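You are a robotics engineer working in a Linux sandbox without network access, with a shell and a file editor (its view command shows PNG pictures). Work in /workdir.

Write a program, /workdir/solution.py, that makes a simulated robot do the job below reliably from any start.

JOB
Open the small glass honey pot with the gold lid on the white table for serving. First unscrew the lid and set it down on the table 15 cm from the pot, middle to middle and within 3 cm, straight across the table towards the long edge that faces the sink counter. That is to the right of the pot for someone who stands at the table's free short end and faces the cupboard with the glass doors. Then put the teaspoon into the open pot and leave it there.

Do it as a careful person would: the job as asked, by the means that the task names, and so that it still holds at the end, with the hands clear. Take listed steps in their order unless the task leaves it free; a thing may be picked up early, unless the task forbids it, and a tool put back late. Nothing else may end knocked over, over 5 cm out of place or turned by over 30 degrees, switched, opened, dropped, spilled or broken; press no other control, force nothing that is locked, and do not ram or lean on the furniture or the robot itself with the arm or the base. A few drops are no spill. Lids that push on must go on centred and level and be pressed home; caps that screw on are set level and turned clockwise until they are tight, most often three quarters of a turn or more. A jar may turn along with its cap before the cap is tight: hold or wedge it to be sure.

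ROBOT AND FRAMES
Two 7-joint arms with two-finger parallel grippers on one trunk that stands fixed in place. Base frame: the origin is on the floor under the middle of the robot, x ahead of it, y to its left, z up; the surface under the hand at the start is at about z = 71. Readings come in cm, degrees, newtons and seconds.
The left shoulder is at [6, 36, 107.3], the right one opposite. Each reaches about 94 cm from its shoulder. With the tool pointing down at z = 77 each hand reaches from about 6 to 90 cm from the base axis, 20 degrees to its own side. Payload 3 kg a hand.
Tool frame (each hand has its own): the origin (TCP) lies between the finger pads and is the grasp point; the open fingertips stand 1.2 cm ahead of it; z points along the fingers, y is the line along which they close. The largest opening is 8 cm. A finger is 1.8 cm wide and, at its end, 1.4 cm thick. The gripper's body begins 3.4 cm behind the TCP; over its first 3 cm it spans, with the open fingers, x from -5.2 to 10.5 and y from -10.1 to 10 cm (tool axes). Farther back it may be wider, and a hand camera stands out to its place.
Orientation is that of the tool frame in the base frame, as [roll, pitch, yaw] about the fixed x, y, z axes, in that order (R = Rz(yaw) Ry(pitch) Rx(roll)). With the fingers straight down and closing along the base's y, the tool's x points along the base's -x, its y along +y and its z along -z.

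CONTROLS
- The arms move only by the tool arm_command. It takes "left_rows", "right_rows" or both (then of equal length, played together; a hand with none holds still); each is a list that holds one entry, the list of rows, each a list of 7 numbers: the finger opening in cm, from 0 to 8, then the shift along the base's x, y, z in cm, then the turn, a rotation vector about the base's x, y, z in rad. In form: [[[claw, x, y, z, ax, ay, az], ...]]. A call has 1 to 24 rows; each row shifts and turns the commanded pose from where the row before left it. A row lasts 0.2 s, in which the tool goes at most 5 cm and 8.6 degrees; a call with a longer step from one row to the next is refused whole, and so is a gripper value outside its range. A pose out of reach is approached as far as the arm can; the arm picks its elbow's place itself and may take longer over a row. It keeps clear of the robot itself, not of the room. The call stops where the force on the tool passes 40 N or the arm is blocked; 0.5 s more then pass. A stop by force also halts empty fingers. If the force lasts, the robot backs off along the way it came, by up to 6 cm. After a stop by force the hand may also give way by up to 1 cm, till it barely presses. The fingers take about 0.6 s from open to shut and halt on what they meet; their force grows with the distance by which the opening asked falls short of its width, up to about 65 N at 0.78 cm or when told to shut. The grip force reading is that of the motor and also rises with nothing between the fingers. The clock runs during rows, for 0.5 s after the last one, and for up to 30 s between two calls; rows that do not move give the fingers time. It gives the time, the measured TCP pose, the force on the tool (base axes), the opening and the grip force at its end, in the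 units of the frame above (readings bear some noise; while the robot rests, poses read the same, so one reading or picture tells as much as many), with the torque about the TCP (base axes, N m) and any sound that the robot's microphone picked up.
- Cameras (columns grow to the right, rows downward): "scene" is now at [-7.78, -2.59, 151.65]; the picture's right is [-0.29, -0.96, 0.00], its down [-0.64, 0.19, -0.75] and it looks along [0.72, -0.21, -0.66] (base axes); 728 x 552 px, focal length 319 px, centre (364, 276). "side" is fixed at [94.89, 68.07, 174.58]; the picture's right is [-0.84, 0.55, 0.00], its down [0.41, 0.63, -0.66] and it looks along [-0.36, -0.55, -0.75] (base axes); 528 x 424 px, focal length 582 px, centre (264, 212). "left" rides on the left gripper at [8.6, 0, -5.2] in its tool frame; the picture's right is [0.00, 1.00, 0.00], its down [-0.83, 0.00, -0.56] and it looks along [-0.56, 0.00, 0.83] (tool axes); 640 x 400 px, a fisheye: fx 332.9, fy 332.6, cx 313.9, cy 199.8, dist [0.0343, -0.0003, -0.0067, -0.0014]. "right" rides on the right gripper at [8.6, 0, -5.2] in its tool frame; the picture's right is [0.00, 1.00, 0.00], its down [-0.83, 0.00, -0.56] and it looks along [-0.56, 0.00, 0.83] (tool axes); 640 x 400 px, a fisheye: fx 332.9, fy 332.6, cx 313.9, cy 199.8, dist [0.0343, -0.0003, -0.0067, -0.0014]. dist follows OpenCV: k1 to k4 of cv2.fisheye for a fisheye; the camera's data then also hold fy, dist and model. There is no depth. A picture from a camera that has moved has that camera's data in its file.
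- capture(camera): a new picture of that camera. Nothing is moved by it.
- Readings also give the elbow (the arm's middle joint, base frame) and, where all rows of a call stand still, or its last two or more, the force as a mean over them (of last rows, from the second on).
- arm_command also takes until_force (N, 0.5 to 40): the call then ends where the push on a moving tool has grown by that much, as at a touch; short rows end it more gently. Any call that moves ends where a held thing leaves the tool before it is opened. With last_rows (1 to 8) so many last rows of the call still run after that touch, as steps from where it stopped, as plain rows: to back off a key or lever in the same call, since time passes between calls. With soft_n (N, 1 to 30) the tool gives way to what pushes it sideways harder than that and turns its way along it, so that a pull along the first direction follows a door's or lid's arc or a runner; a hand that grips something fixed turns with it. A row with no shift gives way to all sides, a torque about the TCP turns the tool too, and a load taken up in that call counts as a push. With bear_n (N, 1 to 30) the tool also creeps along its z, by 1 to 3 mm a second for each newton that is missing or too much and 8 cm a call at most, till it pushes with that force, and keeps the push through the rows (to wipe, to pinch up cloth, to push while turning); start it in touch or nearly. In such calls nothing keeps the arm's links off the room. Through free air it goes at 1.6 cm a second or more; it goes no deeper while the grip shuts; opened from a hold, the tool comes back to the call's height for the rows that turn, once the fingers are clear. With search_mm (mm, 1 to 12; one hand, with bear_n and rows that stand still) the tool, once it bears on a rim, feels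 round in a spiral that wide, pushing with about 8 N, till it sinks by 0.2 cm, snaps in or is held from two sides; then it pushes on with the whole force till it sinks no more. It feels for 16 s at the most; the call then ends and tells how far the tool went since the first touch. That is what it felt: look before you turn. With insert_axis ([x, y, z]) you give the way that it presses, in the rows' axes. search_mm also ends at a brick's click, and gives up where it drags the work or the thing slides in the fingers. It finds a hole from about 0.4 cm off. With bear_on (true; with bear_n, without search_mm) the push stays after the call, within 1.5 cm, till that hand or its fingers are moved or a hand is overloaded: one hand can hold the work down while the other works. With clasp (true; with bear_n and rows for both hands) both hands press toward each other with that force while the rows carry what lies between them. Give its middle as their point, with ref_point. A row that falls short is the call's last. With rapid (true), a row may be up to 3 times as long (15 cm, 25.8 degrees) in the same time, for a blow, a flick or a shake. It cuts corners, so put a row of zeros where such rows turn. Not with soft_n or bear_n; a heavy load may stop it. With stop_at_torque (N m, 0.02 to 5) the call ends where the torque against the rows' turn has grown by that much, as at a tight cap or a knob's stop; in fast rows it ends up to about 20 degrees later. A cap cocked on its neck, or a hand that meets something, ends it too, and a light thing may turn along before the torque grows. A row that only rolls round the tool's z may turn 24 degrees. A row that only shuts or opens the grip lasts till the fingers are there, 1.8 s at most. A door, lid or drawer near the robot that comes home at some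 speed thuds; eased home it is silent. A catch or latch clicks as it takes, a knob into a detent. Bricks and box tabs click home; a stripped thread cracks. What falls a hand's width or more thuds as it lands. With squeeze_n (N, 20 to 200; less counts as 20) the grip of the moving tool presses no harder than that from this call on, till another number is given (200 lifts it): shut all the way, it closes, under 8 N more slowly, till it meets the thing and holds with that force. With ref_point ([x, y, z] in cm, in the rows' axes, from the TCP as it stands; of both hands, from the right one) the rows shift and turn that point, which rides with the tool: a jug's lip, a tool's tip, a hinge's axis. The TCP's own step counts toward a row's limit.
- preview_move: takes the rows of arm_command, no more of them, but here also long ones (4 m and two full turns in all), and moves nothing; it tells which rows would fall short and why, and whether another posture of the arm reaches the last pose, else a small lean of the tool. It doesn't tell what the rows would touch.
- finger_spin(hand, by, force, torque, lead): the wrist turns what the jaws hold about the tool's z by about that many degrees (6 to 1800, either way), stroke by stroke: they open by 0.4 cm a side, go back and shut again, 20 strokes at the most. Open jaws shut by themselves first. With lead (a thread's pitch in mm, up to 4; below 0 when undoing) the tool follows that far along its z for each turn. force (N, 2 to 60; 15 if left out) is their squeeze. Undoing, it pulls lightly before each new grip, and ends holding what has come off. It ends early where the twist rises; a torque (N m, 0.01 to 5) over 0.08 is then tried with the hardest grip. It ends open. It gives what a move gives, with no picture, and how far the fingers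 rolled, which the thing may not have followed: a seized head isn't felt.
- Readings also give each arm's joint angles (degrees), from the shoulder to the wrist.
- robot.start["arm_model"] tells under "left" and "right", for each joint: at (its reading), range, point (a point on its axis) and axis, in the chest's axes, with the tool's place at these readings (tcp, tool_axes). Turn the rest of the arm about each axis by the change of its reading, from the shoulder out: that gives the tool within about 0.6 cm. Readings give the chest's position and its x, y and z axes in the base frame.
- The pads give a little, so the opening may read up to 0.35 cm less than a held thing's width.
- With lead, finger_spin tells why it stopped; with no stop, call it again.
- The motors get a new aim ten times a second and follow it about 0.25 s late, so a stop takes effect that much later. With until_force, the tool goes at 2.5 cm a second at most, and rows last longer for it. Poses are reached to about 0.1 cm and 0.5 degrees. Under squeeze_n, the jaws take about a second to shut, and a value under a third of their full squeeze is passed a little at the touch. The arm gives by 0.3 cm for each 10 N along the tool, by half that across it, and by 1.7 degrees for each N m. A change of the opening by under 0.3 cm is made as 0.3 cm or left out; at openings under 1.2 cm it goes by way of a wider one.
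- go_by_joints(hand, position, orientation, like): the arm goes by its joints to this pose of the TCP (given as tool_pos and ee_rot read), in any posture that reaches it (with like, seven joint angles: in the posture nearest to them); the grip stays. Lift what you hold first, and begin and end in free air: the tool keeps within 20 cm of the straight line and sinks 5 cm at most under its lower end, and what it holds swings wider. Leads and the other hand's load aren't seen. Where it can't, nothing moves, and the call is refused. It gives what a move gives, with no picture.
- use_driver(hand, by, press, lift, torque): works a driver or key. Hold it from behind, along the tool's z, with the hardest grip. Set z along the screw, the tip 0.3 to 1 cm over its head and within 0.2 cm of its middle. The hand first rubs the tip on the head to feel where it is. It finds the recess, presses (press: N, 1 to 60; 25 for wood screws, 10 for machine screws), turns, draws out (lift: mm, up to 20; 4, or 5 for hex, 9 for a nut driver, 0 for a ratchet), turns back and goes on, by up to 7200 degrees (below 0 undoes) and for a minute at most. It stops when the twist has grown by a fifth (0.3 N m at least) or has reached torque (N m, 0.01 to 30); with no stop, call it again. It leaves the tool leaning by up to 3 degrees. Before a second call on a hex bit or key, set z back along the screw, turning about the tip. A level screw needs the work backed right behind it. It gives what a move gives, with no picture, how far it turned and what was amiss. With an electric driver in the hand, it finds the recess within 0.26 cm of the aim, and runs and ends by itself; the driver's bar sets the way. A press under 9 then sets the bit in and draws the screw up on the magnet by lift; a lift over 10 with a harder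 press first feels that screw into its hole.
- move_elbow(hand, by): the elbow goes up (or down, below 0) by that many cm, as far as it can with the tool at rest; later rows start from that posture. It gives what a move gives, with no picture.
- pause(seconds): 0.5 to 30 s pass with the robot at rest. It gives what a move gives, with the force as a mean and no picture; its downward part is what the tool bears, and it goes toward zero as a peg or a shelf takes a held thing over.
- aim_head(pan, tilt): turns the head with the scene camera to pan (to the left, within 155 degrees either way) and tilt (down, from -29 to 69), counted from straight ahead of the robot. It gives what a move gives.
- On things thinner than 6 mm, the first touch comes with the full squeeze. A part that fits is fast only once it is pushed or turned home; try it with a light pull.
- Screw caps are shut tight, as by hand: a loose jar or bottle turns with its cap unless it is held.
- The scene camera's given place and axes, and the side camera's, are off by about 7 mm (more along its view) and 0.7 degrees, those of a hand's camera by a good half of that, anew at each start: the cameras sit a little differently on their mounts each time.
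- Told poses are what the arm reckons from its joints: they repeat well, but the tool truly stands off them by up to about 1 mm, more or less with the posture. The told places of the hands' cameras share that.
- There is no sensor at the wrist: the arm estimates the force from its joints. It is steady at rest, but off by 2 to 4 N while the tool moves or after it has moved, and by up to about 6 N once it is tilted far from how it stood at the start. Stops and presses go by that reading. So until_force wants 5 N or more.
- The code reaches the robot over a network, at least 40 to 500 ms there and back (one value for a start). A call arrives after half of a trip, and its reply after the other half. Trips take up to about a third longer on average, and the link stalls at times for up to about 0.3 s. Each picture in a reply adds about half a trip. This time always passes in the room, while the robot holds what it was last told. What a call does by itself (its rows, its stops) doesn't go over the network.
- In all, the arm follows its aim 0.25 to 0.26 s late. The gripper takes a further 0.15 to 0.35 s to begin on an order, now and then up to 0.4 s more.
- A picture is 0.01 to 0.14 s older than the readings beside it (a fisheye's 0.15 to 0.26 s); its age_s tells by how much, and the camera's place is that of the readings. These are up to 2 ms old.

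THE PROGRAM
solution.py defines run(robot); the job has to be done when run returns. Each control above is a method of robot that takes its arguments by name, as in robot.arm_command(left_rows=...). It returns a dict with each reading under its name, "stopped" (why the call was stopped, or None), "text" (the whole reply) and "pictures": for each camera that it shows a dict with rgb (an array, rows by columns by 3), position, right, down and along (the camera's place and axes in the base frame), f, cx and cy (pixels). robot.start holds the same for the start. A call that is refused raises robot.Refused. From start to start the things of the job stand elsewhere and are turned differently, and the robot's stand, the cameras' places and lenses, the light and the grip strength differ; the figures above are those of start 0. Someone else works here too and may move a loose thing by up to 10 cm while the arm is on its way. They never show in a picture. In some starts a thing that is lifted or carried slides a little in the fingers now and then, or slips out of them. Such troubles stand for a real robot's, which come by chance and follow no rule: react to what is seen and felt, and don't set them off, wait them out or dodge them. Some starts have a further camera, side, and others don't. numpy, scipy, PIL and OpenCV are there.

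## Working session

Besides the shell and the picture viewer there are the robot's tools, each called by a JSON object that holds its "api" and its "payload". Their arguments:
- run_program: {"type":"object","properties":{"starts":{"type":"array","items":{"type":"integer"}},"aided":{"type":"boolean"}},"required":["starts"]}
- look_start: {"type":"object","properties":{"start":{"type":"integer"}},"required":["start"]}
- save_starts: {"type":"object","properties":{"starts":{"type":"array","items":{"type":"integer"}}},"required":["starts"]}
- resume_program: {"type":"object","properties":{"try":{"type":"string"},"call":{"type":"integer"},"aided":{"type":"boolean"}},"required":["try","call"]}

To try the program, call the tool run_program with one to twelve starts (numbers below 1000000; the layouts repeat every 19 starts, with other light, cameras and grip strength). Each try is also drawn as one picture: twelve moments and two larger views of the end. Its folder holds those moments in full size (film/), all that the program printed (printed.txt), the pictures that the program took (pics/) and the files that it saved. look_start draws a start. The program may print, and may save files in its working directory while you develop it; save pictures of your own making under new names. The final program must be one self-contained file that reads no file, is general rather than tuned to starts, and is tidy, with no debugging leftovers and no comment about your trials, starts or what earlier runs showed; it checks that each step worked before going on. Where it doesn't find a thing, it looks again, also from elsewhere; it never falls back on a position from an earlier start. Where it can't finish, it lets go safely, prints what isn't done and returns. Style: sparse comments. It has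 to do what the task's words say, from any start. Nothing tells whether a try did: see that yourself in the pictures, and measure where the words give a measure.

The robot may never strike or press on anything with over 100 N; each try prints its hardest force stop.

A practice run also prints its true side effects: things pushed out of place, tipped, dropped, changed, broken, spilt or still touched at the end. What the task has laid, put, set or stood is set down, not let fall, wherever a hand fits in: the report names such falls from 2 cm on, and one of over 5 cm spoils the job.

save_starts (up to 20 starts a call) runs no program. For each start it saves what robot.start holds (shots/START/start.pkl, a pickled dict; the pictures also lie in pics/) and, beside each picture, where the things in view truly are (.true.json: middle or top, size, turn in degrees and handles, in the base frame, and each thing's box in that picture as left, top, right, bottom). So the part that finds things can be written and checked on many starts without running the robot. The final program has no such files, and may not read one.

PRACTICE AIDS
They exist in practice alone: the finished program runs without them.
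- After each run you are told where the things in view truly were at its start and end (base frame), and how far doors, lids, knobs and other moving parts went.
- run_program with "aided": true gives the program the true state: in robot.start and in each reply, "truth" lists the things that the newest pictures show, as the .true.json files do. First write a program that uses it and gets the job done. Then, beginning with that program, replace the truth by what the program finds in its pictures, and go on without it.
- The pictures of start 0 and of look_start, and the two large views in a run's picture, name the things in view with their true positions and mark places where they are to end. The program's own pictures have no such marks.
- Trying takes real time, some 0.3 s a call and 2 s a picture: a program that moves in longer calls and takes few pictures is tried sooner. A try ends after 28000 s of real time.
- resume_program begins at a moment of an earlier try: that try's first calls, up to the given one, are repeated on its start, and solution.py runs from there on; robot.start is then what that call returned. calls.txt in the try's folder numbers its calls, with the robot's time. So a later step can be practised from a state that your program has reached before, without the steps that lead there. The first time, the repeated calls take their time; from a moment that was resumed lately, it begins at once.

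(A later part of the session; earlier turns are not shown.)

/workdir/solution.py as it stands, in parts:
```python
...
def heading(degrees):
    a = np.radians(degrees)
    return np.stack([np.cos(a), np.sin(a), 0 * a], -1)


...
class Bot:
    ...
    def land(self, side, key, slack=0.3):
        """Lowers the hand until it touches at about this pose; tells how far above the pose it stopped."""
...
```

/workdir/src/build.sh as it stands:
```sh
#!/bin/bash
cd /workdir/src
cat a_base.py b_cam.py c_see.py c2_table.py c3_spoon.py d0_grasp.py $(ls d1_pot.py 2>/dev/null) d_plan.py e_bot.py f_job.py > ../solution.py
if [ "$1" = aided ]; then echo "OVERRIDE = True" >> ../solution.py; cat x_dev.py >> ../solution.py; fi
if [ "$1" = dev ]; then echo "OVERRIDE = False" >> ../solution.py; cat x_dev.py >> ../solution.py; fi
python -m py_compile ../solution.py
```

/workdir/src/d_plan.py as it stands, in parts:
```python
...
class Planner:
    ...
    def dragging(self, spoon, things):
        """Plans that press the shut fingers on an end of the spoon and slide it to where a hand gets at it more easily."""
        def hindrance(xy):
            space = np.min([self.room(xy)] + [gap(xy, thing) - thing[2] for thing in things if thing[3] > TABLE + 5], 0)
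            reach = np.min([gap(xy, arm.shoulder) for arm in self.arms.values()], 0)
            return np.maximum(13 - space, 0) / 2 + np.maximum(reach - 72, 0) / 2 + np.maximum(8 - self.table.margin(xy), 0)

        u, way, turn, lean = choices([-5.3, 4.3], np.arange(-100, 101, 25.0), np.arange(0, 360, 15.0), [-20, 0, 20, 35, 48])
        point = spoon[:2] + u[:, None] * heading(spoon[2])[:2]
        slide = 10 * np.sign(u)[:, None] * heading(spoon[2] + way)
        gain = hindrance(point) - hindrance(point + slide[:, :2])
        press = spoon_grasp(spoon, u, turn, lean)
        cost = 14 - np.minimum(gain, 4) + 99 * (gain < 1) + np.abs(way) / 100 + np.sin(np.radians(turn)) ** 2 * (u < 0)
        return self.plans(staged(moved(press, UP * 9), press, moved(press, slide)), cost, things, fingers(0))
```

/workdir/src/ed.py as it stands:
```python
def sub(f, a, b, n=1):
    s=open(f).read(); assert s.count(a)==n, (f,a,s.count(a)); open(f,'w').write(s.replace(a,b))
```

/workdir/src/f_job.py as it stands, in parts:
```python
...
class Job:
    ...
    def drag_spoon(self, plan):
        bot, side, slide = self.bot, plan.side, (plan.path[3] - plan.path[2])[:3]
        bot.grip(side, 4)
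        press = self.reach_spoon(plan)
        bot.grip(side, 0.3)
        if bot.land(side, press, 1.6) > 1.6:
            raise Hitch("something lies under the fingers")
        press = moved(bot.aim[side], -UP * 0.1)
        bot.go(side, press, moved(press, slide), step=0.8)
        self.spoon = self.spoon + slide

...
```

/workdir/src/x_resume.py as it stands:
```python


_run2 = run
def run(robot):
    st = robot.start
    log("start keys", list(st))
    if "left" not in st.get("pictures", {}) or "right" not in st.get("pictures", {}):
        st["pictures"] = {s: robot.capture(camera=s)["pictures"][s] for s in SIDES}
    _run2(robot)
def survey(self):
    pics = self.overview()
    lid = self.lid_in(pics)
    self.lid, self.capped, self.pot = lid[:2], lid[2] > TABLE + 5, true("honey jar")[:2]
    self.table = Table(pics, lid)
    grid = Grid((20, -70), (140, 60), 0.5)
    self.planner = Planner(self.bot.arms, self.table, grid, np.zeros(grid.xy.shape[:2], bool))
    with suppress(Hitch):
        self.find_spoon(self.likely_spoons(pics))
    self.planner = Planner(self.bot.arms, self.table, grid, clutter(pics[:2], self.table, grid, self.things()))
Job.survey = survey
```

```bash
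cd /workdir/runs && grep -nE 'dragging|shifting|PRINT' 027_start5017/log.txt; n=$(grep -n dragging 027_start5017/log.txt | head -1 | cut -d: -f1); sed -n "$n,+42p" 027_start5017/log.txt | cut -c1-330; grep spoon_held 027_start5017/log.txt; tail -3 027_start5017/log.txt
```

```text
141:shifting (1.7s) -> [14.8, 15.0, 15.4]
142:dragging (0.3s) -> [13.8, 13.9, 14.1]
182:shifting (1.6s) -> [14.2, 14.9, 15.1]
183:dragging (0.3s) -> [12.8, 13.1, 13.5]
223:shifting (2.8s) -> [6.8, 7.0, 7.0]
224:dragging (0.3s) -> [10.5, 10.6, 10.6]
309:PRINT Done.
dragging (0.3s) -> [13.8, 13.9, 14.1]
    80 460s arm_c left n2 [ 73.72   4.98  92.66 240.    15.8 ] w 7.98 F [-0.9  2.9 -0.3] q [18. 46.  5. 71. 13. 66. 76.]
    81 462s arm_c left n4 [ 73.7    5.04 100.99 240.05  15.3 ] w 7.98 F [-1.8  1.6 -1. ] q [18. 42.  5. 65. 12. 75. 78.]
    82 464s go_by left n [ 68.75   5.44 101.01 267.95  47.9 ] w 7.98 F [-0.8  3.9  1.1] q [20. 26. -3. 99. 60. 58. 70.]
    83 464s previ left n4 [ 
begin (0.0s) -> left cost 13.8 1124 [[68.7, 5.4, 81.5, 268.0, 48.0], [68.7, 5.4, 72.5, 268.0, 48.0], [75.4, 12.9, 72.5, 268.0, 48.0]]
    84 466s arm_c left n1 [ 68.76   5.44 101.   267.85  47.9 ] w 3.98 F [-1.   3.6  1. ] q [20. 26. -3. 99. 59. 58. 70.]
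    85 468s arm_c left n7 [ 68.67   5.45  81.46 268.17  48.  ] w 3.98 F [-1.8  2.6  0.4] q [17. 45.  2. 96. 69. 48. 53.]
    86 468s captu left
spoon_near (0.1s) -> ((array([ 72.75,   3.07, 148.  ]), np.float64(0.6353676663586376)), array([ 72.3,   3.1,  71.7, 149. ,   5. ]))
    87 470s arm_c left n3 [ 69.09   5.57  75.47 268.15  48.  ] w 3.98 F [-3.8  1.2  0.2] q [17. 53.  1. 90. 71. 48. 50.]
    88 470s captu left
spoon_near (0.1s) -> ((array([ 72.65,   3.17, 148.  ]), np.float64(0.6139559232958495)), array([ 72.3,   3.1,  71.7, 149. ,   5. ]))
    89 472s arm_c left n1 [ 69.06   5.59  75.43 268.18  47.9 ] w 0.39 F [-3.5  0.8  1.1] q [17. 53.  1. 90. 71. 48. 50.]
    90 473s arm_c left n1 [ 69.09   5.71  75.07 267.6   48.4 ] w 0.39 F [ 1.2  2.1 -1.2] q [17. 54.  1. 90. 71. 49. 50.]
    91 475s arm_c left n24 [ 69.07   5.71  74.58 267.7   48.4 ] w 0.39 F [-0.5  4.  -0.3] q [17. 55.  2. 89. 71. 48. 49.] STOP stopped in row 6 (left hand): the force on the tool changed by as much as was asked; the commanded pose now li
    92 478s arm_c left n23 [ 69.16   5.88  73.38 267.73  48.1 ] w 0.39 F [-0.5  2.7  0.2] q [17. 56.  2. 88. 71. 48. 49.] STOP stopped in row 14 (left hand): the force on the tool changed by as much as was asked; the commanded pose now l
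    93 482s arm_c left n14 [ 75.69  13.18  73.24 267.65  48.1 ] w 0.39 F [-1.7  1.7  0.6] q [11. 64. -2. 74. 64. 57. 53.]
    94 484s arm_c left n2 [ 75.69  13.15  75.27 267.73  48.  ] w 0.39 F [-0.7  1.9 -0.4] q [11. 61. -2. 76. 64. 58. 54.]
    95 486s arm_c left n8 [ 72.88  12.73 100.94 267.77  48.  ] w 0.39 F [-0.6  2.9  0.1] q [14. 30. -6. 92. 58. 66. 68.]
    96 488s go_by left n [ 67.36  -2.94 100.97 179.77  15.6 ] w 0.39 F [0.2 3.6 1.3] q [29. 51.  3. 48.  6. 94. 30.]
    97 488s previ left n1 [ 
begin (0.0s) -> left cost 0.0 18 [[67.4, -2.9, 96.7, 180.0, 15.5]]
    98 490s arm_c left n1 [ 67.4   -2.92 100.98 179.87  15.6 ] w 8.0 F [0.6 2.8 0.8] q [29. 51.  3. 48.  6. 94. 30.]
    99 492s arm_c left n2 [ 67.3   -2.92  96.68 179.9   15.6 ] w 8.0 F [-0.4  1.4  1.2] q [29. 50.  3. 55.  6. 88. 30.]
    100 492s captu left
lid_in (0.0s) -> (array([58.37, -9.97, 71.68]), array([ 58.6,  -9.9,  71.7, 102. ,   0. ]))
pot_near (0.3s) -> ((array([69. ,  0.5]), np.float64(0.6425076960082264)), array([  69.1,    0.5,   75.8, -135. ,    0. ]))
    101 494s arm_c left n2 [ 67.32  -2.91  98.71 179.9   15.5 ] w 8.0 F [0.5 2.2 0. ] q [29. 50.  3. 53.  6. 90. 30.]
    102 495s arm_c left n2 [ 67.34  -2.89 100.95 179.97  15.6 ] w 8.0 F [-1.   0.4 -1.2] q [29. 50.  3. 49.  6. 94. 30.]
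    103 497s go_by left n [ 73.14  11.19 100.97 240.15  15.6 ] w 8.0 F [-0.2  1.8 -1.7] q [14. 36.  4. 75. 13. 73. 73.]
    104 497s previ left n1 [
begin (0.0s) -> left cost 0.3 24 [[80.3, 12.2, 90.7, 240.0, 15.5]]
    105 500s arm_c left n4 [ 80.34  12.18  90.77 239.95  15.4 ] w 8.0 F [-0.5  3.3 -1.7] q [13. 60.  4. 48. 12. 76. 71.]
    106 500s captu left
spoons_in (0.4s) -> [(0.54, array([ 72.34,   2.92, 148.  ])), (0.32, array([ 72.49,   4.04, -32.  ])), (0.24, array([  64.36,   14.21, -144.  ]))]
spoon_near (0.1s) -> ((array([ 72.24,   2.92, 147.  ]), np.float64(0.6160159037963178)), array([ 72.4,   3.1,  71.7, 149. ,  18. ]))
spoon_near (0.1s) -> ((array([ 72.69,   4.04, -33.  ]), np.float64(0.31892489756842063)), array([ 72.4,   3.1,  71.7, 149. ,  18. ]))
spoon_near (0.1s) -> ((array([  64.16,   14.31, -142.  ]), np.float64(0.29424497554001566)), array([ 72.4,   3.1,  71.7, 149. ,  18. ]))
spoon_near (0.1s) -> ((array([66.36, 16.58, 51.  ]), np.float64(0.2523875312689154)), array([ 72.4,   3.1,  71.7, 149. ,  18. ]))
shifting (1.6s) -> [14.2, 14.9, 15.1]
dragging (0.3s) -> [12.8, 13.1, 13.5]
    107 504s arm_c left n2 [ 80.34  12.16  92.75 239.95  15.4 ] w 8.0 F [-0.7  3.6 -1.4] q [13. 60.  4. 47. 12. 78. 72.]
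spoon_held (0.4s) -> (array([0.2 , 7.25]), np.float64(0.3568424261117247))
    196 670s go_by left n [ 40.    44.04 105.99 180.2    0.1 ] w 8.0 F [-0.1  2.6  0.2] q [ -6. -35.  -7. 154.  -4.  62.  -9.]
PRINT Done.
END {'honey jar': array([  69.1,    0.5,   75.8, -135. ,    0. ]), 'lid': array([ 58.6,  -9.9,  71.7, 102. ,   0. ]), 'teaspoon': array([  70.3,    0.8,   78. , -151. ,  113. ])}
```

```bash
cd /workdir/runs && sed -n '183,310p' 027_start5017/log.txt | grep -vE 'previ|captu|lid_in|pot_near' | cut -c1-190 | grep -E 'STOP|begin|spoon_near|w 0\.|held|in_pot' | head -60
```

```text
begin (0.0s) -> right cost 12.8 349 [[76.7, -0.3, 81.5, 462.0, 48.0], [76.7, -0.3, 72.5, 462.0, 48.0], [78.0, -10.2, 72.5, 462.0, 48.0]]
spoon_near (0.1s) -> ((array([ 72.44,   3.32, 146.  ]), np.float64(0.5922720016954807)), array([ 72.4,   3.1,  71.7, 149. ,  18. ]))
spoon_near (0.1s) -> ((array([ 72.54,   3.22, 147.  ]), np.float64(0.5695183473155945)), array([ 72.4,   3.1,  71.7, 149. ,  18. ]))
    117 522s arm_c right n1 [ 76.9    0.01  75.48 461.13  48.3 ] w 0.21 F [-1.4  0.7  1.3] q [11. 77. 15. 50. 40. 58. 70.]
    118 523s arm_c right n1 [ 76.96   0.01  75.05 462.07  47.7 ] w 0.21 F [0.6 0.5 2.3] q [12. 79. 15. 46. 39. 60. 71.]
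    119 529s arm_c right n24 [ 77.22   0.09  72.76 462.23  48.2 ] w 0.21 F [-0.4  0.7  2.5] q [12. 86. 15. 37. 38. 62. 72.] STOP stopped in row 24 (right hand): the force on the tool changed
    120 532s arm_c right n14 [ 78.23  -9.74  72.67 462.15  48.3 ] w 0.21 F [-1.3  4.1  4.5] q [ 4. 79. 14. 49. 39. 64. 64.]
    121 534s arm_c right n2 [ 78.27  -9.83  74.55 462.13  48.2 ] w 0.21 F [ 0.4 -0.3  0.1] q [ 3. 75. 14. 52. 39. 64. 64.]
    122 536s arm_c right n8 [ 73.45  -9.17 100.94 462.03  48.2 ] w 0.21 F [0.2 2.3 1.3] q [-0. 38. 16. 82. 42. 68. 72.]
    123 539s go_by right n [ 67.06  -1.99 101.01 570.35  15.5 ] w 0.21 F [ 1.5 -0.8 -1. ] q [29. 43.  1. 61. -1. 91. -1.]
begin (0.0s) -> right cost 0.2 21 [[67.1, -2.0, 96.7, 210.0, 15.5]]
begin (0.0s) -> right cost 0.2 15 [[75.4, -7.7, 90.7, 150.0, 15.5]]
spoon_near (0.1s) -> ((array([ 75.88,  -2.94, 117.  ]), np.float64(0.6120371240084935)), array([ 76. ,  -3.1,  71.7, 117. ,   1. ]))
spoon_near (0.1s) -> ((array([ 95.25,  -4.38, 176.  ]), np.float64(0.2952039698928129)), array([ 76. ,  -3.1,  71.7, 117. ,   1. ]))
spoon_near (0.1s) -> ((array([73.05,  4.15, 89.  ]), np.float64(0.25406454620043006)), array([ 76. ,  -3.1,  71.7, 117. ,   1. ]))
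spoon_near (0.1s) -> ((array([ 75.74,  -2.74, -66.  ]), np.float64(0.29309162240852665)), array([ 76. ,  -3.1,  71.7, 117. ,   1. ]))
begin (0.0s) -> right cost 6.8 582 [[76.5, -3.9, 81.4, 282.0, -20.0], [76.5, -3.9, 72.4, 282.0, -20.0], [76.5, -3.9, 74.6, 282.0, -20.0], [79.3, -9.2, 74.6, 255.6, -20.0], [82.1, -14.5, 74.6
spoon_near (0.1s) -> ((array([ 76.38,  -3.54, 117.  ]), np.float64(0.6113215213223189)), array([ 76. ,  -3.1,  71.7, 117. ,   1. ]))
spoon_near (0.1s) -> ((array([ 76.58,  -4.14, 118.  ]), np.float64(0.40996661703963744)), array([ 76. ,  -3.1,  71.7, 117. ,   1. ]))
    144 574s arm_c right n16 [ 77.2   -5.07  72.45 283.3  -20.  ] w 3.15 F [0.4 0.2 2.5] q [ 15.  72.   9.  56.  14.  52. -95.] STOP stopped in row 14 (right hand): the force on the tool cha
    145 576s arm_c right n1 [ 77.21  -5.06  72.45 283.27 -20.  ] w 0.16 F [0.9 0.7 3. ] q [ 15.  72.   9.  56.  14.  52. -95.]
    146 577s arm_c right n2 [ 77.13  -5.03  74.63 282.67 -20.  ] w 0.32 F [-0.8 -0.8 -1. ] q [ 14.  69.   9.  59.  14.  52. -94.]
    147 578s arm_c right n4 [ 79.31  -9.16  74.65 255.8  -20.  ] w 0.16 F [-0.9  1.1  0. ] q [ 14.  65.   5.  68.  20.  38. -75.]
    148 582s arm_c right n16 [ 81.97 -14.36  74.68 150.17 -20.3 ] w 0.16 F [-0.9 -0.6 -0.4] q [ 43.  74. -38.  67.  32.  37.  39.]
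    149 584s arm_c right n1 [ 82.25 -14.52  73.96 149.71 -20.5 ] w 0.16 F [-0.8 -1.3  5.7] q [ 43.  75. -38.  65.  32.  37.  40.]
    150 588s arm_c right n18 [ 82.12 -14.45  72.51 149.83 -19.9 ] w 0.16 F [ 0.8 -1.8  0.7] q [ 42.  77. -38.  64.  32.  37.  41.] STOP stopped in row 17 (right hand): the force on the tool 
begin (0.0s) -> right cost 0.2 15 [[67.1, -3.9, 96.7, 150.0, 15.5]]
begin (0.0s) -> right cost 0.5 9 [[83.1, -16.5, 90.7, 90.0, 15.5]]
spoon_near (0.1s) -> ((array([ 84.56, -14.47,  -3.  ]), np.float64(0.61819622899472)), array([ 84.4, -14.8,  71.7,  -5. ,  13. ]))
spoon_near (0.1s) -> ((array([ 84.51, -14.47,  -3.  ]), np.float64(0.6249519795211447)), array([ 84.4, -14.8,  71.7,  -5. ,  13. ]))
spoon_near (0.1s) -> ((array([ 99.78, -28.76, 133.  ]), np.float64(0.3833656411775382)), array([ 84.4, -14.8,  71.7,  -5. ,  13. ]))
spoon_near (0.1s) -> ((array([ 84.5 , -13.79, 179.  ]), np.float64(0.3565862969537581)), array([ 84.4, -14.8,  71.7,  -5. ,  13. ]))
begin (0.0s) -> right cost 2.4 0 [[80.5, -14.3, 81.5, -3.0, 35.0], [80.5, -14.3, 72.5, -3.0, 35.0], [80.5, -14.3, 75.5, -3.0, 35.0], [80.5, -14.3, 75.5, -3.0, 35.0], [74.9, -7.1, 90.0, -33.0
spoon_near (0.1s) -> ((array([ 84.61, -14.67,  -3.  ]), np.float64(0.6549702392890984)), array([ 84.4, -14.8,  71.7,  -5. ,  13. ]))
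spoon_near (0.1s) -> ((array([ 84.51, -14.57,  -4.  ]), np.float64(0.5810625108083637)), array([ 84.4, -14.8,  71.7,  -5. ,  13. ]))
    175 631s arm_c right n17 [ 80.42 -14.22  72.51  -3.8   34.9 ] w 2.6 F [-1.8 -2.   0.3] q [  27.   65.  -16.   83.  -28.    2. -124.] STOP stopped in row 16 (right hand): the force on the
    176 633s arm_c right n1 [ 80.43 -14.21  72.52  -3.74  34.9 ] w 0.6 F [-1.4 -1.8  0.4] q [  27.   65.  -16.   83.  -28.    2. -124.]
    177 634s arm_c right n2 [ 80.46 -14.32  75.41  -4.3   35.2 ] w 0.6 F [-2.  -2.  -2.2] q [  28.   61.  -17.   86.  -28.    3. -124.]
    178 635s arm_c right n1 [ 80.59 -14.35  75.59  -2.9   35.3 ] w 0.6 F [-2.5 -1.5 -2.1] q [  27.   61.  -16.   86.  -29.    2. -126.]
    179 638s arm_c right n8 [ 74.67  -6.95  90.03 -32.86 -10.2 ] w 0.14 F [ 1.3 -0.3 -0.5] q [  14.   52.   11.   65.   -0.   70. -126.]
    180 640s arm_c right n8 [ 69.41  -0.01  94.   -63.4  -54.7 ] w 0.14 F [2.1 0.2 0. ] q [   1.   50.   25.   75.   38.   71. -114.]
spoon_held (0.4s) -> (array([0.2 , 7.25]), np.float64(0.3568424261117247))
    182 642s arm_c right n1 [ 69.27   0.11  93.63 -62.98 -48.2 ] w 0.14 F [1.  0.7 0.9] q [   4.   48.   22.   76.   34.   69. -112.]
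    183 645s arm_c right n9 [ 69.3    0.13  89.35 -62.92 -47.9 ] w 0.14 F [1.2 0.8 2.6] q [   4.   52.   22.   76.   33.   66. -115.]
    185 649s arm_c right n13 [ 69.25   0.14  83.06 -62.93 -47.5 ] w 0.14 F [2.3 1.6 3.8] q [   5.   58.   22.   74.   32.   63. -117.]
begin (0.0s) -> left cost 0.2 21 [[67.1, -1.9, 96.7, 210.0, 15.5]]
spoon_in_pot (0.1s) -> (np.float64(0.7625412623183994), array([  70.3,    0.8,   78. , -151. ,  113. ]))
```

View /workdir/runs/027_start5017/film.png

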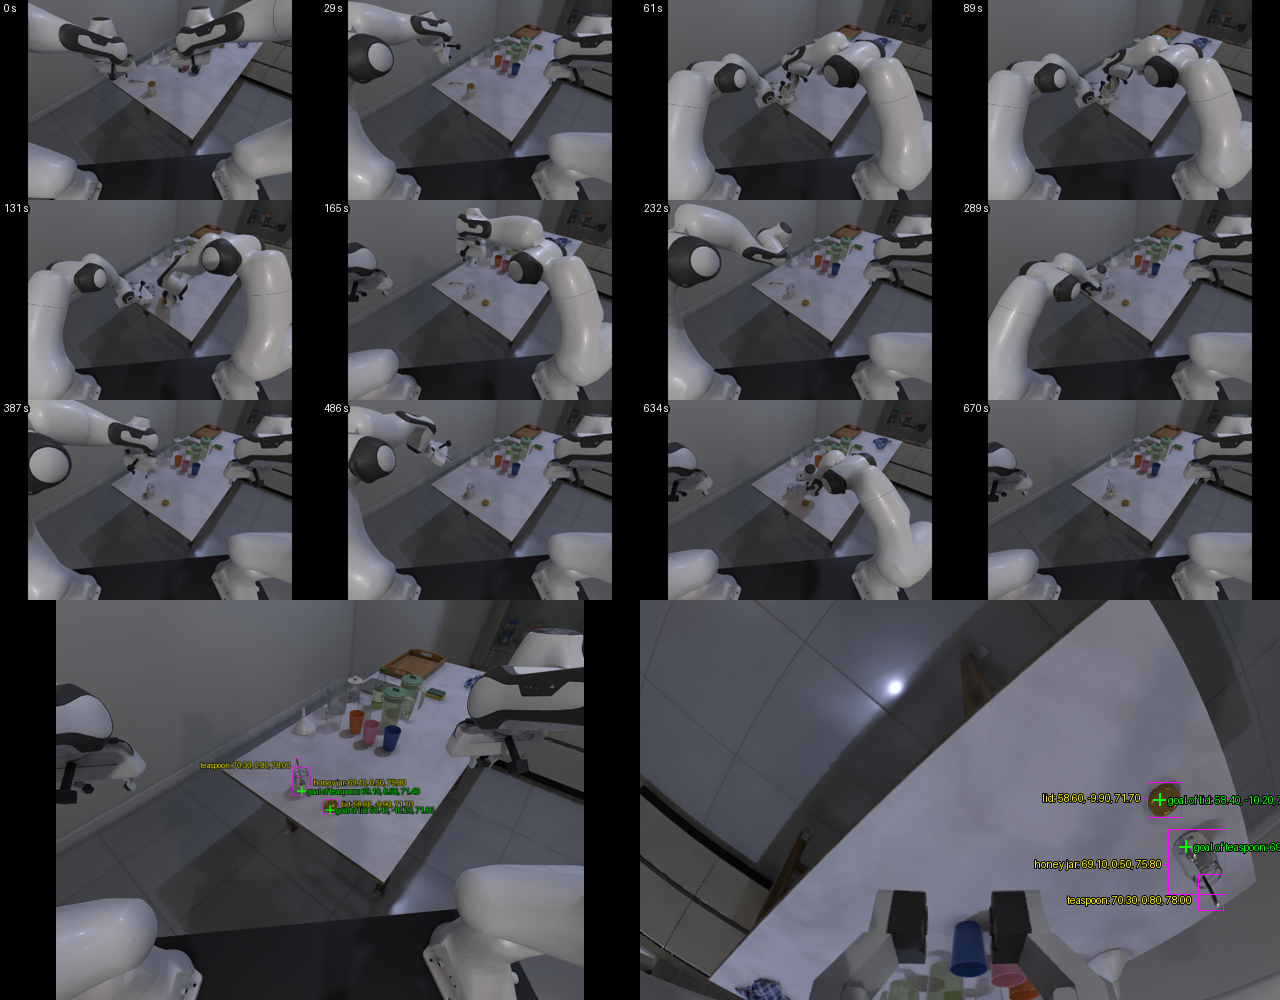

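```bash
cd /workdir/src && python - <<'EOF'
from ed import sub
sub('f_job.py','bot.land(side, press, 1.6) > 1.6','bot.land(side, press, 0.6) > 1.6')
sub('d_plan.py','np.abs(way) / 100 + np.sin(np.radians(turn)) ** 2 * (u < 0)','np.abs(way) / 100 + np.sin(np.radians(turn)) ** 2 + 0.5 * (u > 0)')
EOF
./build.sh dev && cat x_resume.py >> ../solution.py && cat >> ../solution.py <<'EOF'
_drag = Planner.dragging
COUNT = [0]
def dragging(self, spoon, things):
    COUNT[0] += 1
    plans = _drag(self, spoon, things)
    if COUNT[0] <= 2:
        return [p._replace(cost=p.cost - 12) for p in plans if (p.path[2, :2] - spoon[:2]) @ heading(spoon[2])[:2] > 0]
    return plans
Planner.dragging = dragging
EOF
```

```text
(no output)
```

{"api": "resume_program", "payload": {"try": "026_start5017", "call": 178, "aided": true}}

```text
start 5017: the program ran to its end; ended at 662 s after 202 calls; force stops 0; side effects: honey jar was pushed out of place; picture: runs/028_start5017/film.png
truly, at the start (base frame, cm): honey jar middle [69.0, 0.4, 75.8], turned -135.0 degrees; lid middle [69.0, 0.4, 80.2], turned -135.0 degrees; teaspoon middle [83.4, 13.3, 71.7], turned 81.0 degrees
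truly, at the end (base frame, cm): honey jar middle [67.3, -5.4, 75.8], turned -133.0 degrees; lid middle [56.5, -15.5, 71.7], turned 102.0 degrees; work table top [126.2, -46.3, 71.0], turned -135.0 degrees; teaspoon middle [67.3, -3.8, 78.3], turned -84.0 degrees; honey jar top [67.3, -5.4, 71.4], turned -133.0 degrees
Done.
```

```bash
cd /workdir/runs && n=$(grep -n dragging 028_start5017/log.txt | head -1 | cut -d: -f1); sed -n "$n,+100p" 028_start5017/log.txt | grep -vE 'previ|captu' | cut -c1-190 | grep -E 'STOP|begin|spoon_near|w 0\.|held|in_pot|pot_near|dragg|PRINT' | head -50
```

```text
dragging (0.3s) -> [13.9, 14.0, 14.2]
begin (0.0s) -> left cost 1.9 1129 [[68.3, 5.7, 81.5, 284.0, 48.0], [68.3, 5.7, 72.5, 284.0, 48.0], [74.8, 13.2, 72.5, 284.0, 48.0]]
spoon_near (0.1s) -> ((array([ 72.72,   3.1 , 148.  ]), np.float64(0.5936009263332148)), array([ 72.3,   3.1,  71.7, 149. ,   5. ]))
spoon_near (0.1s) -> ((array([ 72.52,   3.2 , 148.  ]), np.float64(0.6375272787132176)), array([ 72.3,   3.1,  71.7, 149. ,   5. ]))
    50 391s arm_c left n1 [ 68.92   5.71  75.5  283.08  47.6 ] w 0.39 F [ 0.1  3.1 -1.5] q [18. 50.  4. 96. 85. 36. 49.]
    51 392s arm_c left n1 [ 68.85   5.69  74.01 283.02  48.3 ] w 0.39 F [-0.2  2.5 -1. ] q [17. 52.  4. 95. 86. 36. 46.]
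    52 395s arm_c left n18 [ 68.91   5.74  73.35 283.03  48.1 ] w 0.39 F [-0.8  2.9  1.2] q [17. 53.  4. 94. 86. 36. 47.] STOP stopped in row 10 (left hand): the force on the tool changed by
    53 397s arm_c left n13 [ 68.84   5.72  73.33 283.07  47.8 ] w 0.37 F [-1.2  3.9 -1.2] q [17. 53.  5. 94. 86. 35. 46.] STOP stopped in row 5 (left hand): the force on the tool changed by 
    54 398s arm_c left n13 [ 68.88   5.75  73.28 283.03  48.  ] w 0.39 F [-1.6  3.3 -1.7] q [17. 54.  5. 94. 86. 36. 47.] STOP stopped in row 4 (left hand): the force on the tool changed by 
    55 402s arm_c left n14 [ 75.36  13.28  73.1  282.95  48.  ] w 0.39 F [ 1.3  1.6 -0.4] q [12. 59. -0. 83. 77. 44. 53.]
    56 403s arm_c left n2 [ 75.3   13.29  75.14 283.03  48.  ] w 0.39 F [-1.3  2.5  0.2] q [12. 56. -0. 86. 76. 44. 54.]
    57 406s arm_c left n8 [ 72.94  12.78 100.97 283.05  47.9 ] w 0.39 F [-2.   2.9 -0.5] q [ 17.  25.  -6. 101.  64.  51.  74.]
    58 408s go_by left n [ 67.44  -2.97 100.99 180.    15.6 ] w 0.39 F [0.6 2.1 0.5] q [29. 51.  2. 48.  6. 94. 30.]
begin (0.0s) -> left cost 0.0 18 [[67.4, -3.0, 96.7, 180.0, 15.5]]
pot_near (0.3s) -> ((array([69. ,  0.5]), np.float64(0.6268450179849027)), array([  69.1,    0.5,   75.8, -135. ,    0. ]))
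begin (0.0s) -> left cost 0.3 24 [[80.0, 12.4, 90.7, 240.0, 15.5]]
spoon_near (0.1s) -> ((array([ 72.96,   4.09, 145.  ]), np.float64(0.6826994211542425)), array([ 73.1,   4. ,  71.7, 148. ,  18. ]))
spoon_near (0.1s) -> ((array([ 72.91,   4.04, 145.  ]), np.float64(0.669593483842191)), array([ 73.1,   4. ,  71.7, 148. ,  18. ]))
spoon_near (0.1s) -> ((array([ 74.63,   2.89, -43.  ]), np.float64(0.3196032900097303)), array([ 73.1,   4. ,  71.7, 148. ,  18. ]))
spoon_near (0.1s) -> ((array([66.9 , 17.17, 51.  ]), np.float64(0.2767534833330082)), array([ 73.1,   4. ,  71.7, 148. ,  18. ]))
dragging (0.3s) -> [12.9, 12.9, 13.2]
begin (0.0s) -> left cost 0.9 1139 [[69.2, 6.8, 81.5, 310.0, 48.0], [69.2, 6.8, 72.5, 310.0, 48.0], [76.3, 13.8, 72.5, 310.0, 48.0]]
spoon_near (0.1s) -> ((array([ 73.36,   3.89, 147.  ]), np.float64(0.5485221164446809)), array([ 73.1,   4. ,  71.7, 148. ,  18. ]))
spoon_near (0.1s) -> ((array([ 73.16,   3.99, 148.  ]), np.float64(0.5100169022687081)), array([ 73.1,   4. ,  71.7, 148. ,  18. ]))
    78 436s arm_c left n1 [ 69.51   6.48  75.44 311.9   47.7 ] w 0.21 F [ 0.8  3.6 -3.3] q [ 26.  50.   0.  96. 123.  20.  40.]
    79 437s arm_c left n1 [ 69.35   6.53  74.11 312.97  48.1 ] w 0.21 F [-0.9  3.8  0.1] q [ 26.  51.  -1.  95. 128.  20.  37.]
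    80 440s arm_c left n19 [ 69.38   6.53  73.44 312.97  48.1 ] w 0.18 F [-0.9  3.  -0.2] q [ 26.  52.  -1.  94. 128.  20.  36.] STOP stopped in row 10 (left hand): the force on the tool cha
    81 442s arm_c left n14 [ 69.37   6.52  73.43 312.97  48.1 ] w 0.18 F [-1.4  2.4  0.9] q [ 26.  52.  -1.  94. 128.  20.  36.] STOP stopped in row 5 (left hand): the force on the tool chan
    82 444s arm_c left n13 [ 69.36   6.52  73.43 312.97  48.1 ] w 0.18 F [-0.9  1.6  0.5] q [ 26.  52.  -1.  94. 128.  20.  36.] STOP stopped in row 4 (left hand): the force on the tool chan
    83 447s arm_c left n14 [ 76.36  13.52  73.39 312.9   48.1 ] w 0.18 F [-2.   2.3  2. ] q [ 20.  57.  -2.  86. 110.  24.  50.]
    84 449s arm_c left n2 [ 76.34  13.5   75.33 312.97  48.1 ] w 0.21 F [-1.5  1.  -1.3] q [ 20.  55.  -2.  88. 108.  23.  51.]
    85 451s arm_c left n8 [ 72.9   12.92 100.89 313.03  48.3 ] w 0.21 F [-1.8  3.4 -2.4] q [ 26.  21.  -7. 110.  80.  23.  84.]
    86 455s go_by left n [ 40.04  43.98 106.01 179.9   -0.1 ] w 0.21 F [-1.5  1.3 -0.5] q [ -6. -36.  -7. 154.  -4.  61. -10.]
begin (0.0s) -> right cost 0.2 21 [[67.1, -2.0, 96.7, 210.0, 15.5]]
pot_near (0.3s) -> ((array([69.4, -0.1]), np.float64(0.6743440154834472)), array([  69.5,    0. ,   75.8, -137. ,    0. ]))
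    94 471s go_by left n [ 73.08  11.77 100.97 269.97  15.5 ] w 0.21 F [0.4 2.4 0.7] q [ 13.  30.   4.  87.  15.  59. 100.]
begin (0.0s) -> left cost 0.5 27 [[80.2, 13.0, 90.7, 270.0, 15.5]]
spoon_near (0.1s) -> ((array([ 80.03,  10.57, 147.  ]), np.float64(0.8614517378224645)), array([ 79.9,  10.8,  71.7, 147. ,   5. ]))
spoon_near (0.1s) -> ((array([60.14, 10.09, 52.  ]), np.float64(0.35223745985073185)), array([ 79.9,  10.8,  71.7, 147. ,   5. ]))
spoon_near (0.1s) -> ((array([ 79.93,  11.  , -28.  ]), np.float64(0.3285042708444552)), array([ 79.9,  10.8,  71.7, 147. ,   5. ]))
spoon_near (0.1s) -> ((array([  71.  ,   21.02, -141.  ]), np.float64(0.32674928217574606)), array([ 79.9,  10.8,  71.7, 147. ,   5. ]))
dragging (0.2s) -> []
begin (0.0s) -> left cost 9.1 1373 [[79.4, 11.0, 81.2, 342.0, 0.0], [79.4, 11.0, 72.2, 342.0, 0.0], [79.4, 11.0, 84.2, 342.0, 0.0], [69.0, -5.3, 84.2, 357.6, 0.0], [58.6, -21.7, 84.2, 420.0,
spoon_near (0.1s) -> ((array([ 80.43,  10.67, 147.  ]), np.float64(0.6435750461358841)), array([ 79.9,  10.8,  71.7, 147. ,   5. ]))
spoon_near (0.1s) -> ((array([ 80.43,  10.57, 146.  ]), np.float64(0.5938191346692762)), array([ 79.9,  10.8,  71.7, 147. ,   5. ]))
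    109 502s arm_c left n16 [ 79.76  11.01  72.22 340.8    0.1 ] w 3.15 F [-1.5  2.8 -0.3] q [  17.   75.    4.   49.   -4.   56. -179.] STOP stopped in row 14 (left hand): the force on the 
```

```bash
cd /workdir/runs && n=$(grep -n '^    109 ' 028_start5017/log.txt | head -1 | cut -d: -f1); sed -n "$((n-8)),+32p" 028_start5017/log.txt | cut -c1-330; ls 028_start5017/film 028_start5017/pics | head -60
```

```text
    103 491s arm_c left n1 [ 73.28  10.14 100.96 342.2   -0.1 ] w 3.15 F [-0.4  2.6 -0.5] q [  18.   34.    4.   78.   -2.   68. -176.]
    104 494s arm_c left n7 [ 79.39  11.    81.21 341.7    0.  ] w 3.15 F [-0.4  2.1 -0.1] q [  17.   62.    3.   60.   -3.   58. -178.]
    105 494s captu left
spoon_near (0.1s) -> ((array([ 80.43,  10.67, 147.  ]), np.float64(0.6435750461358841)), array([ 79.9,  10.8,  71.7, 147. ,   5. ]))
    106 496s arm_c left n3 [ 79.77  11.08  75.31 342.2   -0.1 ] w 3.15 F [0.1 0.7 0.4] q [  17.   70.    3.   53.   -4.   57. -178.]
    107 496s captu left
spoon_near (0.1s) -> ((array([ 80.43,  10.57, 146.  ]), np.float64(0.5938191346692762)), array([ 79.9,  10.8,  71.7, 147. ,   5. ]))
    108 498s arm_c left n1 [ 79.83  11.    73.43 340.8    0.1 ] w 3.15 F [-0.3  1.2 -1.1] q [  17.   73.    3.   51.   -4.   56. -179.]
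    109 502s arm_c left n16 [ 79.76  11.01  72.22 340.8    0.1 ] w 3.15 F [-1.5  2.8 -0.3] q [  17.   75.    4.   49.   -4.   56. -179.] STOP stopped in row 14 (left hand): the force on the tool changed by as much as was asked; the commanded pose now l
    110 503s arm_c left n1 [ 79.82  11.01  72.33 340.7    0.1 ] w 0.39 F [-2.2  1.1  2.2] q [  17.   75.    4.   49.   -4.   56. -179.]
    111 505s arm_c left n8 [ 79.66  11.08  83.98 341.3    0.  ] w 0.16 F [-1.8  1.1 -1.9] q [  16.   60.    5.   60.   -5.   61. -178.]
    112 508s arm_c left n7 [ 68.97  -5.28  84.19 357.7   -0.1 ] w 0.16 F [ 0.6  3.1 -1. ] q [  31.   53.    3.   72.   -2.   56. -148.]
    113 511s arm_c left n9 [ 58.61 -21.73  84.3  419.7    0.1 ] w 0.16 F [0.4 2.3 0. ] q [ 51.  60.  -5.  58.   5.  62. -74.]
    114 513s arm_c left n6 [ 58.64 -21.7   73.64 420.1   -0.3 ] w 0.16 F [-0.6  1.3  1.6] q [ 49.  73.  -4.  50.   4.  56. -74.]
    115 516s arm_c left n18 [ 58.67 -21.69  73.14 420.1   -0.1 ] w 0.16 F [-0.7  2.4  0. ] q [ 49.  74.  -4.  49.   4.  57. -74.] STOP stopped in row 7 (left hand): the force on the tool changed by as much as was asked; the commanded pose now li
    116 517s arm_c left n13 [ 58.66 -21.65  73.13 420.1    0.  ] w 0.16 F [-1.4  0.6 -0.9] q [ 49.  74.  -4.  49.   4.  57. -74.] STOP stopped in row 5 (left hand): the force on the tool changed by as much as was asked; the commanded pose now li
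    117 519s arm_c left n13 [ 58.65 -21.67  73.13 420.1   -0.  ] w 0.16 F [-0.1  1.6 -0.4] q [ 49.  74.  -4.  49.   4.  57. -74.] STOP stopped in row 5 (left hand): the force on the tool changed by as much as was asked; the commanded pose now li
    118 521s arm_c left n1 [ 58.66 -21.67  73.13 420.1    0.1 ] w 1.96 F [ 0.1  1.6 -0.8] q [ 49.  74.  -4.  49.   4.  57. -74.]
    119 522s arm_c left n2 [ 58.64 -21.67  75.12 420.1    0.1 ] w 1.96 F [-0.3  0.7 -1.7] q [ 50.  71.  -3.  52.   4.  57. -74.]
    120 525s arm_c left n7 [ 58.6  -21.71 100.97 420.1   -0.  ] w 1.96 F [-1.6  1.5 -0.8] q [ 49.  52.  -2.  48.   2.  80. -73.]
    121 529s go_by left n [ 39.96  43.96 106.02 540.2   -0.  ] w 1.96 F [ 0.1  1.4 -0.1] q [ -6. -36.  -7. 154.  -5.  62.  -9.]
    122 532s go_by right n [ 67.36  -4.36 100.97 150.05  15.4 ] w 8.0 F [ 0.6 -1.1  1.1] q [21. 35.  5. 77. 10. 78. 52.]
    123 532s previ right n1 
begin (0.0s) -> right cost 0.2 15 [[67.4, -4.4, 96.7, 150.0, 15.5]]
    124 534s arm_c right n2 [ 67.39  -4.37  96.71 150.09  15.6 ] w 8.0 F [ 1.8 -1.8  1.2] q [20. 36.  5. 80. 10. 73. 50.]
    125 534s captu right
lid_in (0.0s) -> (array([58.37, -9.75, 71.68]), array([ 58.6,  -9.9,  71.7, 102. ,   0. ]))
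pot_near (0.3s) -> ((array([67.15, -5.35]), np.float64(0.6651674743821632)), array([  67.3,   -5.4,   75.8, -133. ,    0. ]))
lid_carry (0.4s) -> [0.7, 0.8, 0.8]
    126 536s arm_c right n2 [ 67.42  -4.36  98.68 150.08  15.8 ] w 8.0 F [ 1.5  0.6 -0.1] q [20. 36.  5. 78. 10. 76. 51.]
    127 538s arm_c right n2 [ 67.32  -4.38 100.98 150.13  15.3 ] w 8.0 F [ 1. -1. -1.] q [21. 34.  5. 77. 10. 78. 52.]
    128 542s go_by right n [ 58.38  -9.8  101.03 -29.93  19.9 ] w 8.0 F [ 0.1 -1.  -1.6] q [  16.    7.   14.  123.  -28.   44. -101.]
    129 542s previ right n6 
028_start5017/film:
00_304s.png
01_321s.png
02_339s.png
03_360s.png
04_402s.png
05_423s.png
06_471s.png
07_496s.png
08_552s.png
09_582s.png
10_645s.png
11_662s.png

028_start5017/pics:
215_left.json
215_left.png
216_right.json
216_right.png
223_left.json
223_left.png
224_right.json
224_right.png
226_scene.json
226_scene.png
231_left.json
231_left.png
238_left.json
238_left.png
244_left.json
244_left.png
252_right.json
252_right.png
259_left.json
259_left.png
267_left.json
267_left.png
269_left.json
269_left.png
283_left.json
283_left.png
289_left.json
289_left.png
297_left.json
297_left.png
299_left.json
299_left.png
313_right.json
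313_right.png
322_left.json
322_left.png
329_left.json
329_left.png
331_left.json
331_left.png
351_right.json
351_right.png
357_right.json
357_right.png
374_right.json
```

```bash
cd /workdir/runs && grep -h spoon_held 01[5-7]*/log.txt 02*/log.txt | sed -E 's/.*array\(\[(.*)\]\), np.float64\((.{4}).*/\1 \2/' | tr -s ' ' | tr '\n' ';'; echo; for f in 01[5-7]*/log.txt 02*/log.txt; do grep -H '^begin' $f | grep -E '84\.[2-5]' | grep -vE '82\.5, ' | grep -E '\], \[.*\], \[.*\], \[.*\], \[.*\], \[' | grep -E '72\.[2-5], [-0-9.]+, [-0-9.]+\]\]' | cut -c1-260; done
```

```text
0.15, 2.75 0.69;0.2, 0.5 0.54;0.2, 2. 0.59;-0.3, 0.5 0.60;0.2, 0.5 0.54;0.15, 2.75 0.63;-1.1 , 5.75 0.60;0.25, 0.5 0.66;-0.25, 2. 0.73;-0.05, 0.5 0.64;-0.25, -1. 0.33;-0.7, 2. 0.37;0.15, 1.25 0.33;0.25, 1.25 0.32;-0.45, 13.25 0.43;-0.6 , 2.75 0.68; 0.25, -0.25 0.46;-0.2, 0.5 0.63; 0.25, -0.25 0.58; 0.05, -1.75 0.50; 0. , -0.25 0.68;-0.45, 1.25 0.60; 0.35, -0.25 0.65;-0.45, 1.25 0.62;0.45, 4.25 0.80;-0.85, 1.25 0.69; 0.1 , -0.25 0.59; 0. , -0.25 0.86;0.25, 1.25 0.65;-0.05, -1. 0.68;-0.5, 0.5 0.55; 0. , -0.25 0.85;-0.75, 1.25 0.80;0.15, 2.75 0.63; 0.2 , -0.25 0.88;-0.15, 0.5 0.74; 0., -1. 0.76;0.05, 1.25 0.77; 0.3 , -0.25 0.75;0.5, 5. 0.66;-0.05, 1.25 0.67;0.1 , 1.25 0.79; 0.05, -0.25 0.86; 0.1 , -0.25 0.70; 0.05, -1. 0.58;0.15, 2. 0.70;0.05, 1.25 0.82; 0.3 , -0.25 0.70;0.05, 1.25 0.72;0.55, 3.5 0.63;-0.3 , 2.75 0.69;0.15, 1.25 0.71; 0.1 , -0.25 0.84;0. , 1.25 0.74; 0.05, -0.25 0.88;0. , 0.5 0.68;0.35, 1.25 0.78; 0.3 , -0.25 0.74;-0.05, 0.5 0.71;-0.9 , 17.75 0.53;-0.15, -1. 0.69; 0. , -0.25 0.70;0.2 , 7.25 0.35;-0.2, 2. 0.71;
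015_start12/log.txt:begin (0.0s) -> left cost 5.1 24 [[84.2, 7.9, 81.4, 148.0, -20.0], [84.2, 7.9, 72.4, 148.0, -20.0], [84.2, 7.9, 74.6, 148.0, -20.0], [84.2, 8.5, 74.6, 154.4, -20.0], [84.2, 9.0, 74.6, 180.0, -20.0], [84.2, 9.0, 72.4, 180.0, -20.0]]
015_start13/log.txt:begin (0.0s) -> left cost 8.4 1121 [[85.9, 26.0, 81.4, 57.0, 20.0], [85.9, 26.0, 72.4, 57.0, 20.0], [85.9, 26.0, 84.4, 57.0, 20.0], [69.3, 8.3, 84.4, 57.6, 20.0], [52.8, -9.3, 84.4, 60.0, 20.0], [52.8, -9.3, 72.4, 60.0, 20.0]]
015_start29/log.txt:begin (0.0s) -> right cost 5.0 2610 [[84.4, -14.8, 81.5, -12.0, 48.0], [84.4, -14.8, 72.5, -12.0, 48.0], [84.4, -14.8, 74.7, -12.0, 48.0], [74.2, -14.6, 74.7, -15.6, 48.0], [64.1, -14.5, 74.7, -30.0, 48.0], [64.1, -14.5, 72.5, -30.0, 48.0]]
015_start31/log.txt:begin (0.0s) -> left cost 9.2 1476 [[89.0, 23.6, 81.4, -13.0, 20.0], [89.0, 23.6, 72.4, -13.0, 20.0], [89.0, 23.6, 74.6, -13.0, 20.0], [86.6, 16.3, 74.6, -10.4, 20.0], [84.2, 9.0, 74.6, 0.0, 20.0], [84.2, 9.0, 72.4, 0.0, 20.0]]
015_start32/log.txt:begin (0.0s) -> left cost 8.3 761 [[85.7, 25.3, 81.4, 57.0, 20.0], [85.7, 25.3, 72.4, 57.0, 20.0], [85.7, 25.3, 84.4, 57.0, 20.0], [69.3, 8.0, 84.4, 57.6, 20.0], [52.8, -9.3, 84.4, 60.0, 20.0], [52.8, -9.3, 72.4, 60.0, 20.0]]
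015_start36/log.txt:begin (0.0s) -> left cost 7.5 341 [[77.1, 5.1, 81.5, 257.0, 48.0], [77.1, 5.1, 72.5, 257.0, 48.0], [77.1, 5.1, 84.5, 257.0, 48.0], [62.0, -1.4, 84.5, 259.6, 48.0], [47.0, -7.9, 84.5, 270.0, 48.0], [47.0, -7.9, 72.5, 270.0, 48.0]]
016_start36/log.txt:begin (0.0s) -> left cost 7.6 359 [[77.0, 5.3, 81.5, 271.0, 48.0], [77.0, 5.3, 72.5, 271.0, 48.0], [77.0, 5.3, 84.5, 271.0, 48.0], [62.0, -1.3, 84.5, 270.8, 48.0], [47.0, -7.9, 84.5, 270.0, 48.0], [47.0, -7.9, 72.5, 270.0, 48.0]]
024_start4007/log.txt:begin (0.0s) -> left cost 8.5 173 [[76.8, 4.9, 81.5, 257.0, 48.0], [76.8, 4.9, 72.5, 257.0, 48.0], [76.8, 4.9, 84.5, 257.0, 48.0], [61.9, -1.5, 84.5, 259.6, 48.0], [47.0, -7.9, 84.5, 270.0, 48.0], [47.0, -7.9, 72.5, 270.0, 48.0]]
026_start5010/log.txt:begin (0.0s) -> left cost 8.3 5814 [[85.4, 25.1, 81.5, -78.0, 35.0], [85.4, 25.1, 72.5, -78.0, 35.0], [85.4, 25.1, 74.7, -78.0, 35.0], [84.2, 22.6, 74.7, -80.4, 35.0], [83.0, 20.2, 74.7, -90.0, 35.0], [83.0, 20.2, 72.5, -90.0, 35.0]]
026_start5014/log.txt:begin (0.0s) -> left cost 8.5 743 [[76.7, 5.4, 81.5, 271.0, 48.0], [76.7, 5.4, 72.5, 271.0, 48.0], [76.7, 5.4, 84.5, 271.0, 48.0], [61.8, 1.8, 84.5, 270.8, 48.0], [47.0, -1.9, 84.5, 270.0, 48.0], [47.0, -1.9, 72.5, 270.0, 48.0]]
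026_start5017/log.txt:begin (0.0s) -> left cost 9.4 1517 [[74.7, 6.6, 81.4, 94.0, -20.0], [74.7, 6.6, 72.4, 94.0, -20.0], [74.7, 6.6, 84.4, 94.0, -20.0], [69.7, -7.1, 84.4, 105.2, -20.0], [64.7, -20.8, 84.4, 150.0, -20.0], [64.7, -20.8, 72.4, 150.0, -20.0]]
028_start5017/log.txt:begin (0.0s) -> left cost 9.1 1373 [[79.4, 11.0, 81.2, 342.0, 0.0], [79.4, 11.0, 72.2, 342.0, 0.0], [79.4, 11.0, 84.2, 342.0, 0.0], [69.0, -5.3, 84.2, 357.6, 0.0], [58.6, -21.7, 84.2, 420.0, 0.0], [58.6, -21.7, 72.2, 420.0, 0.0]]
```

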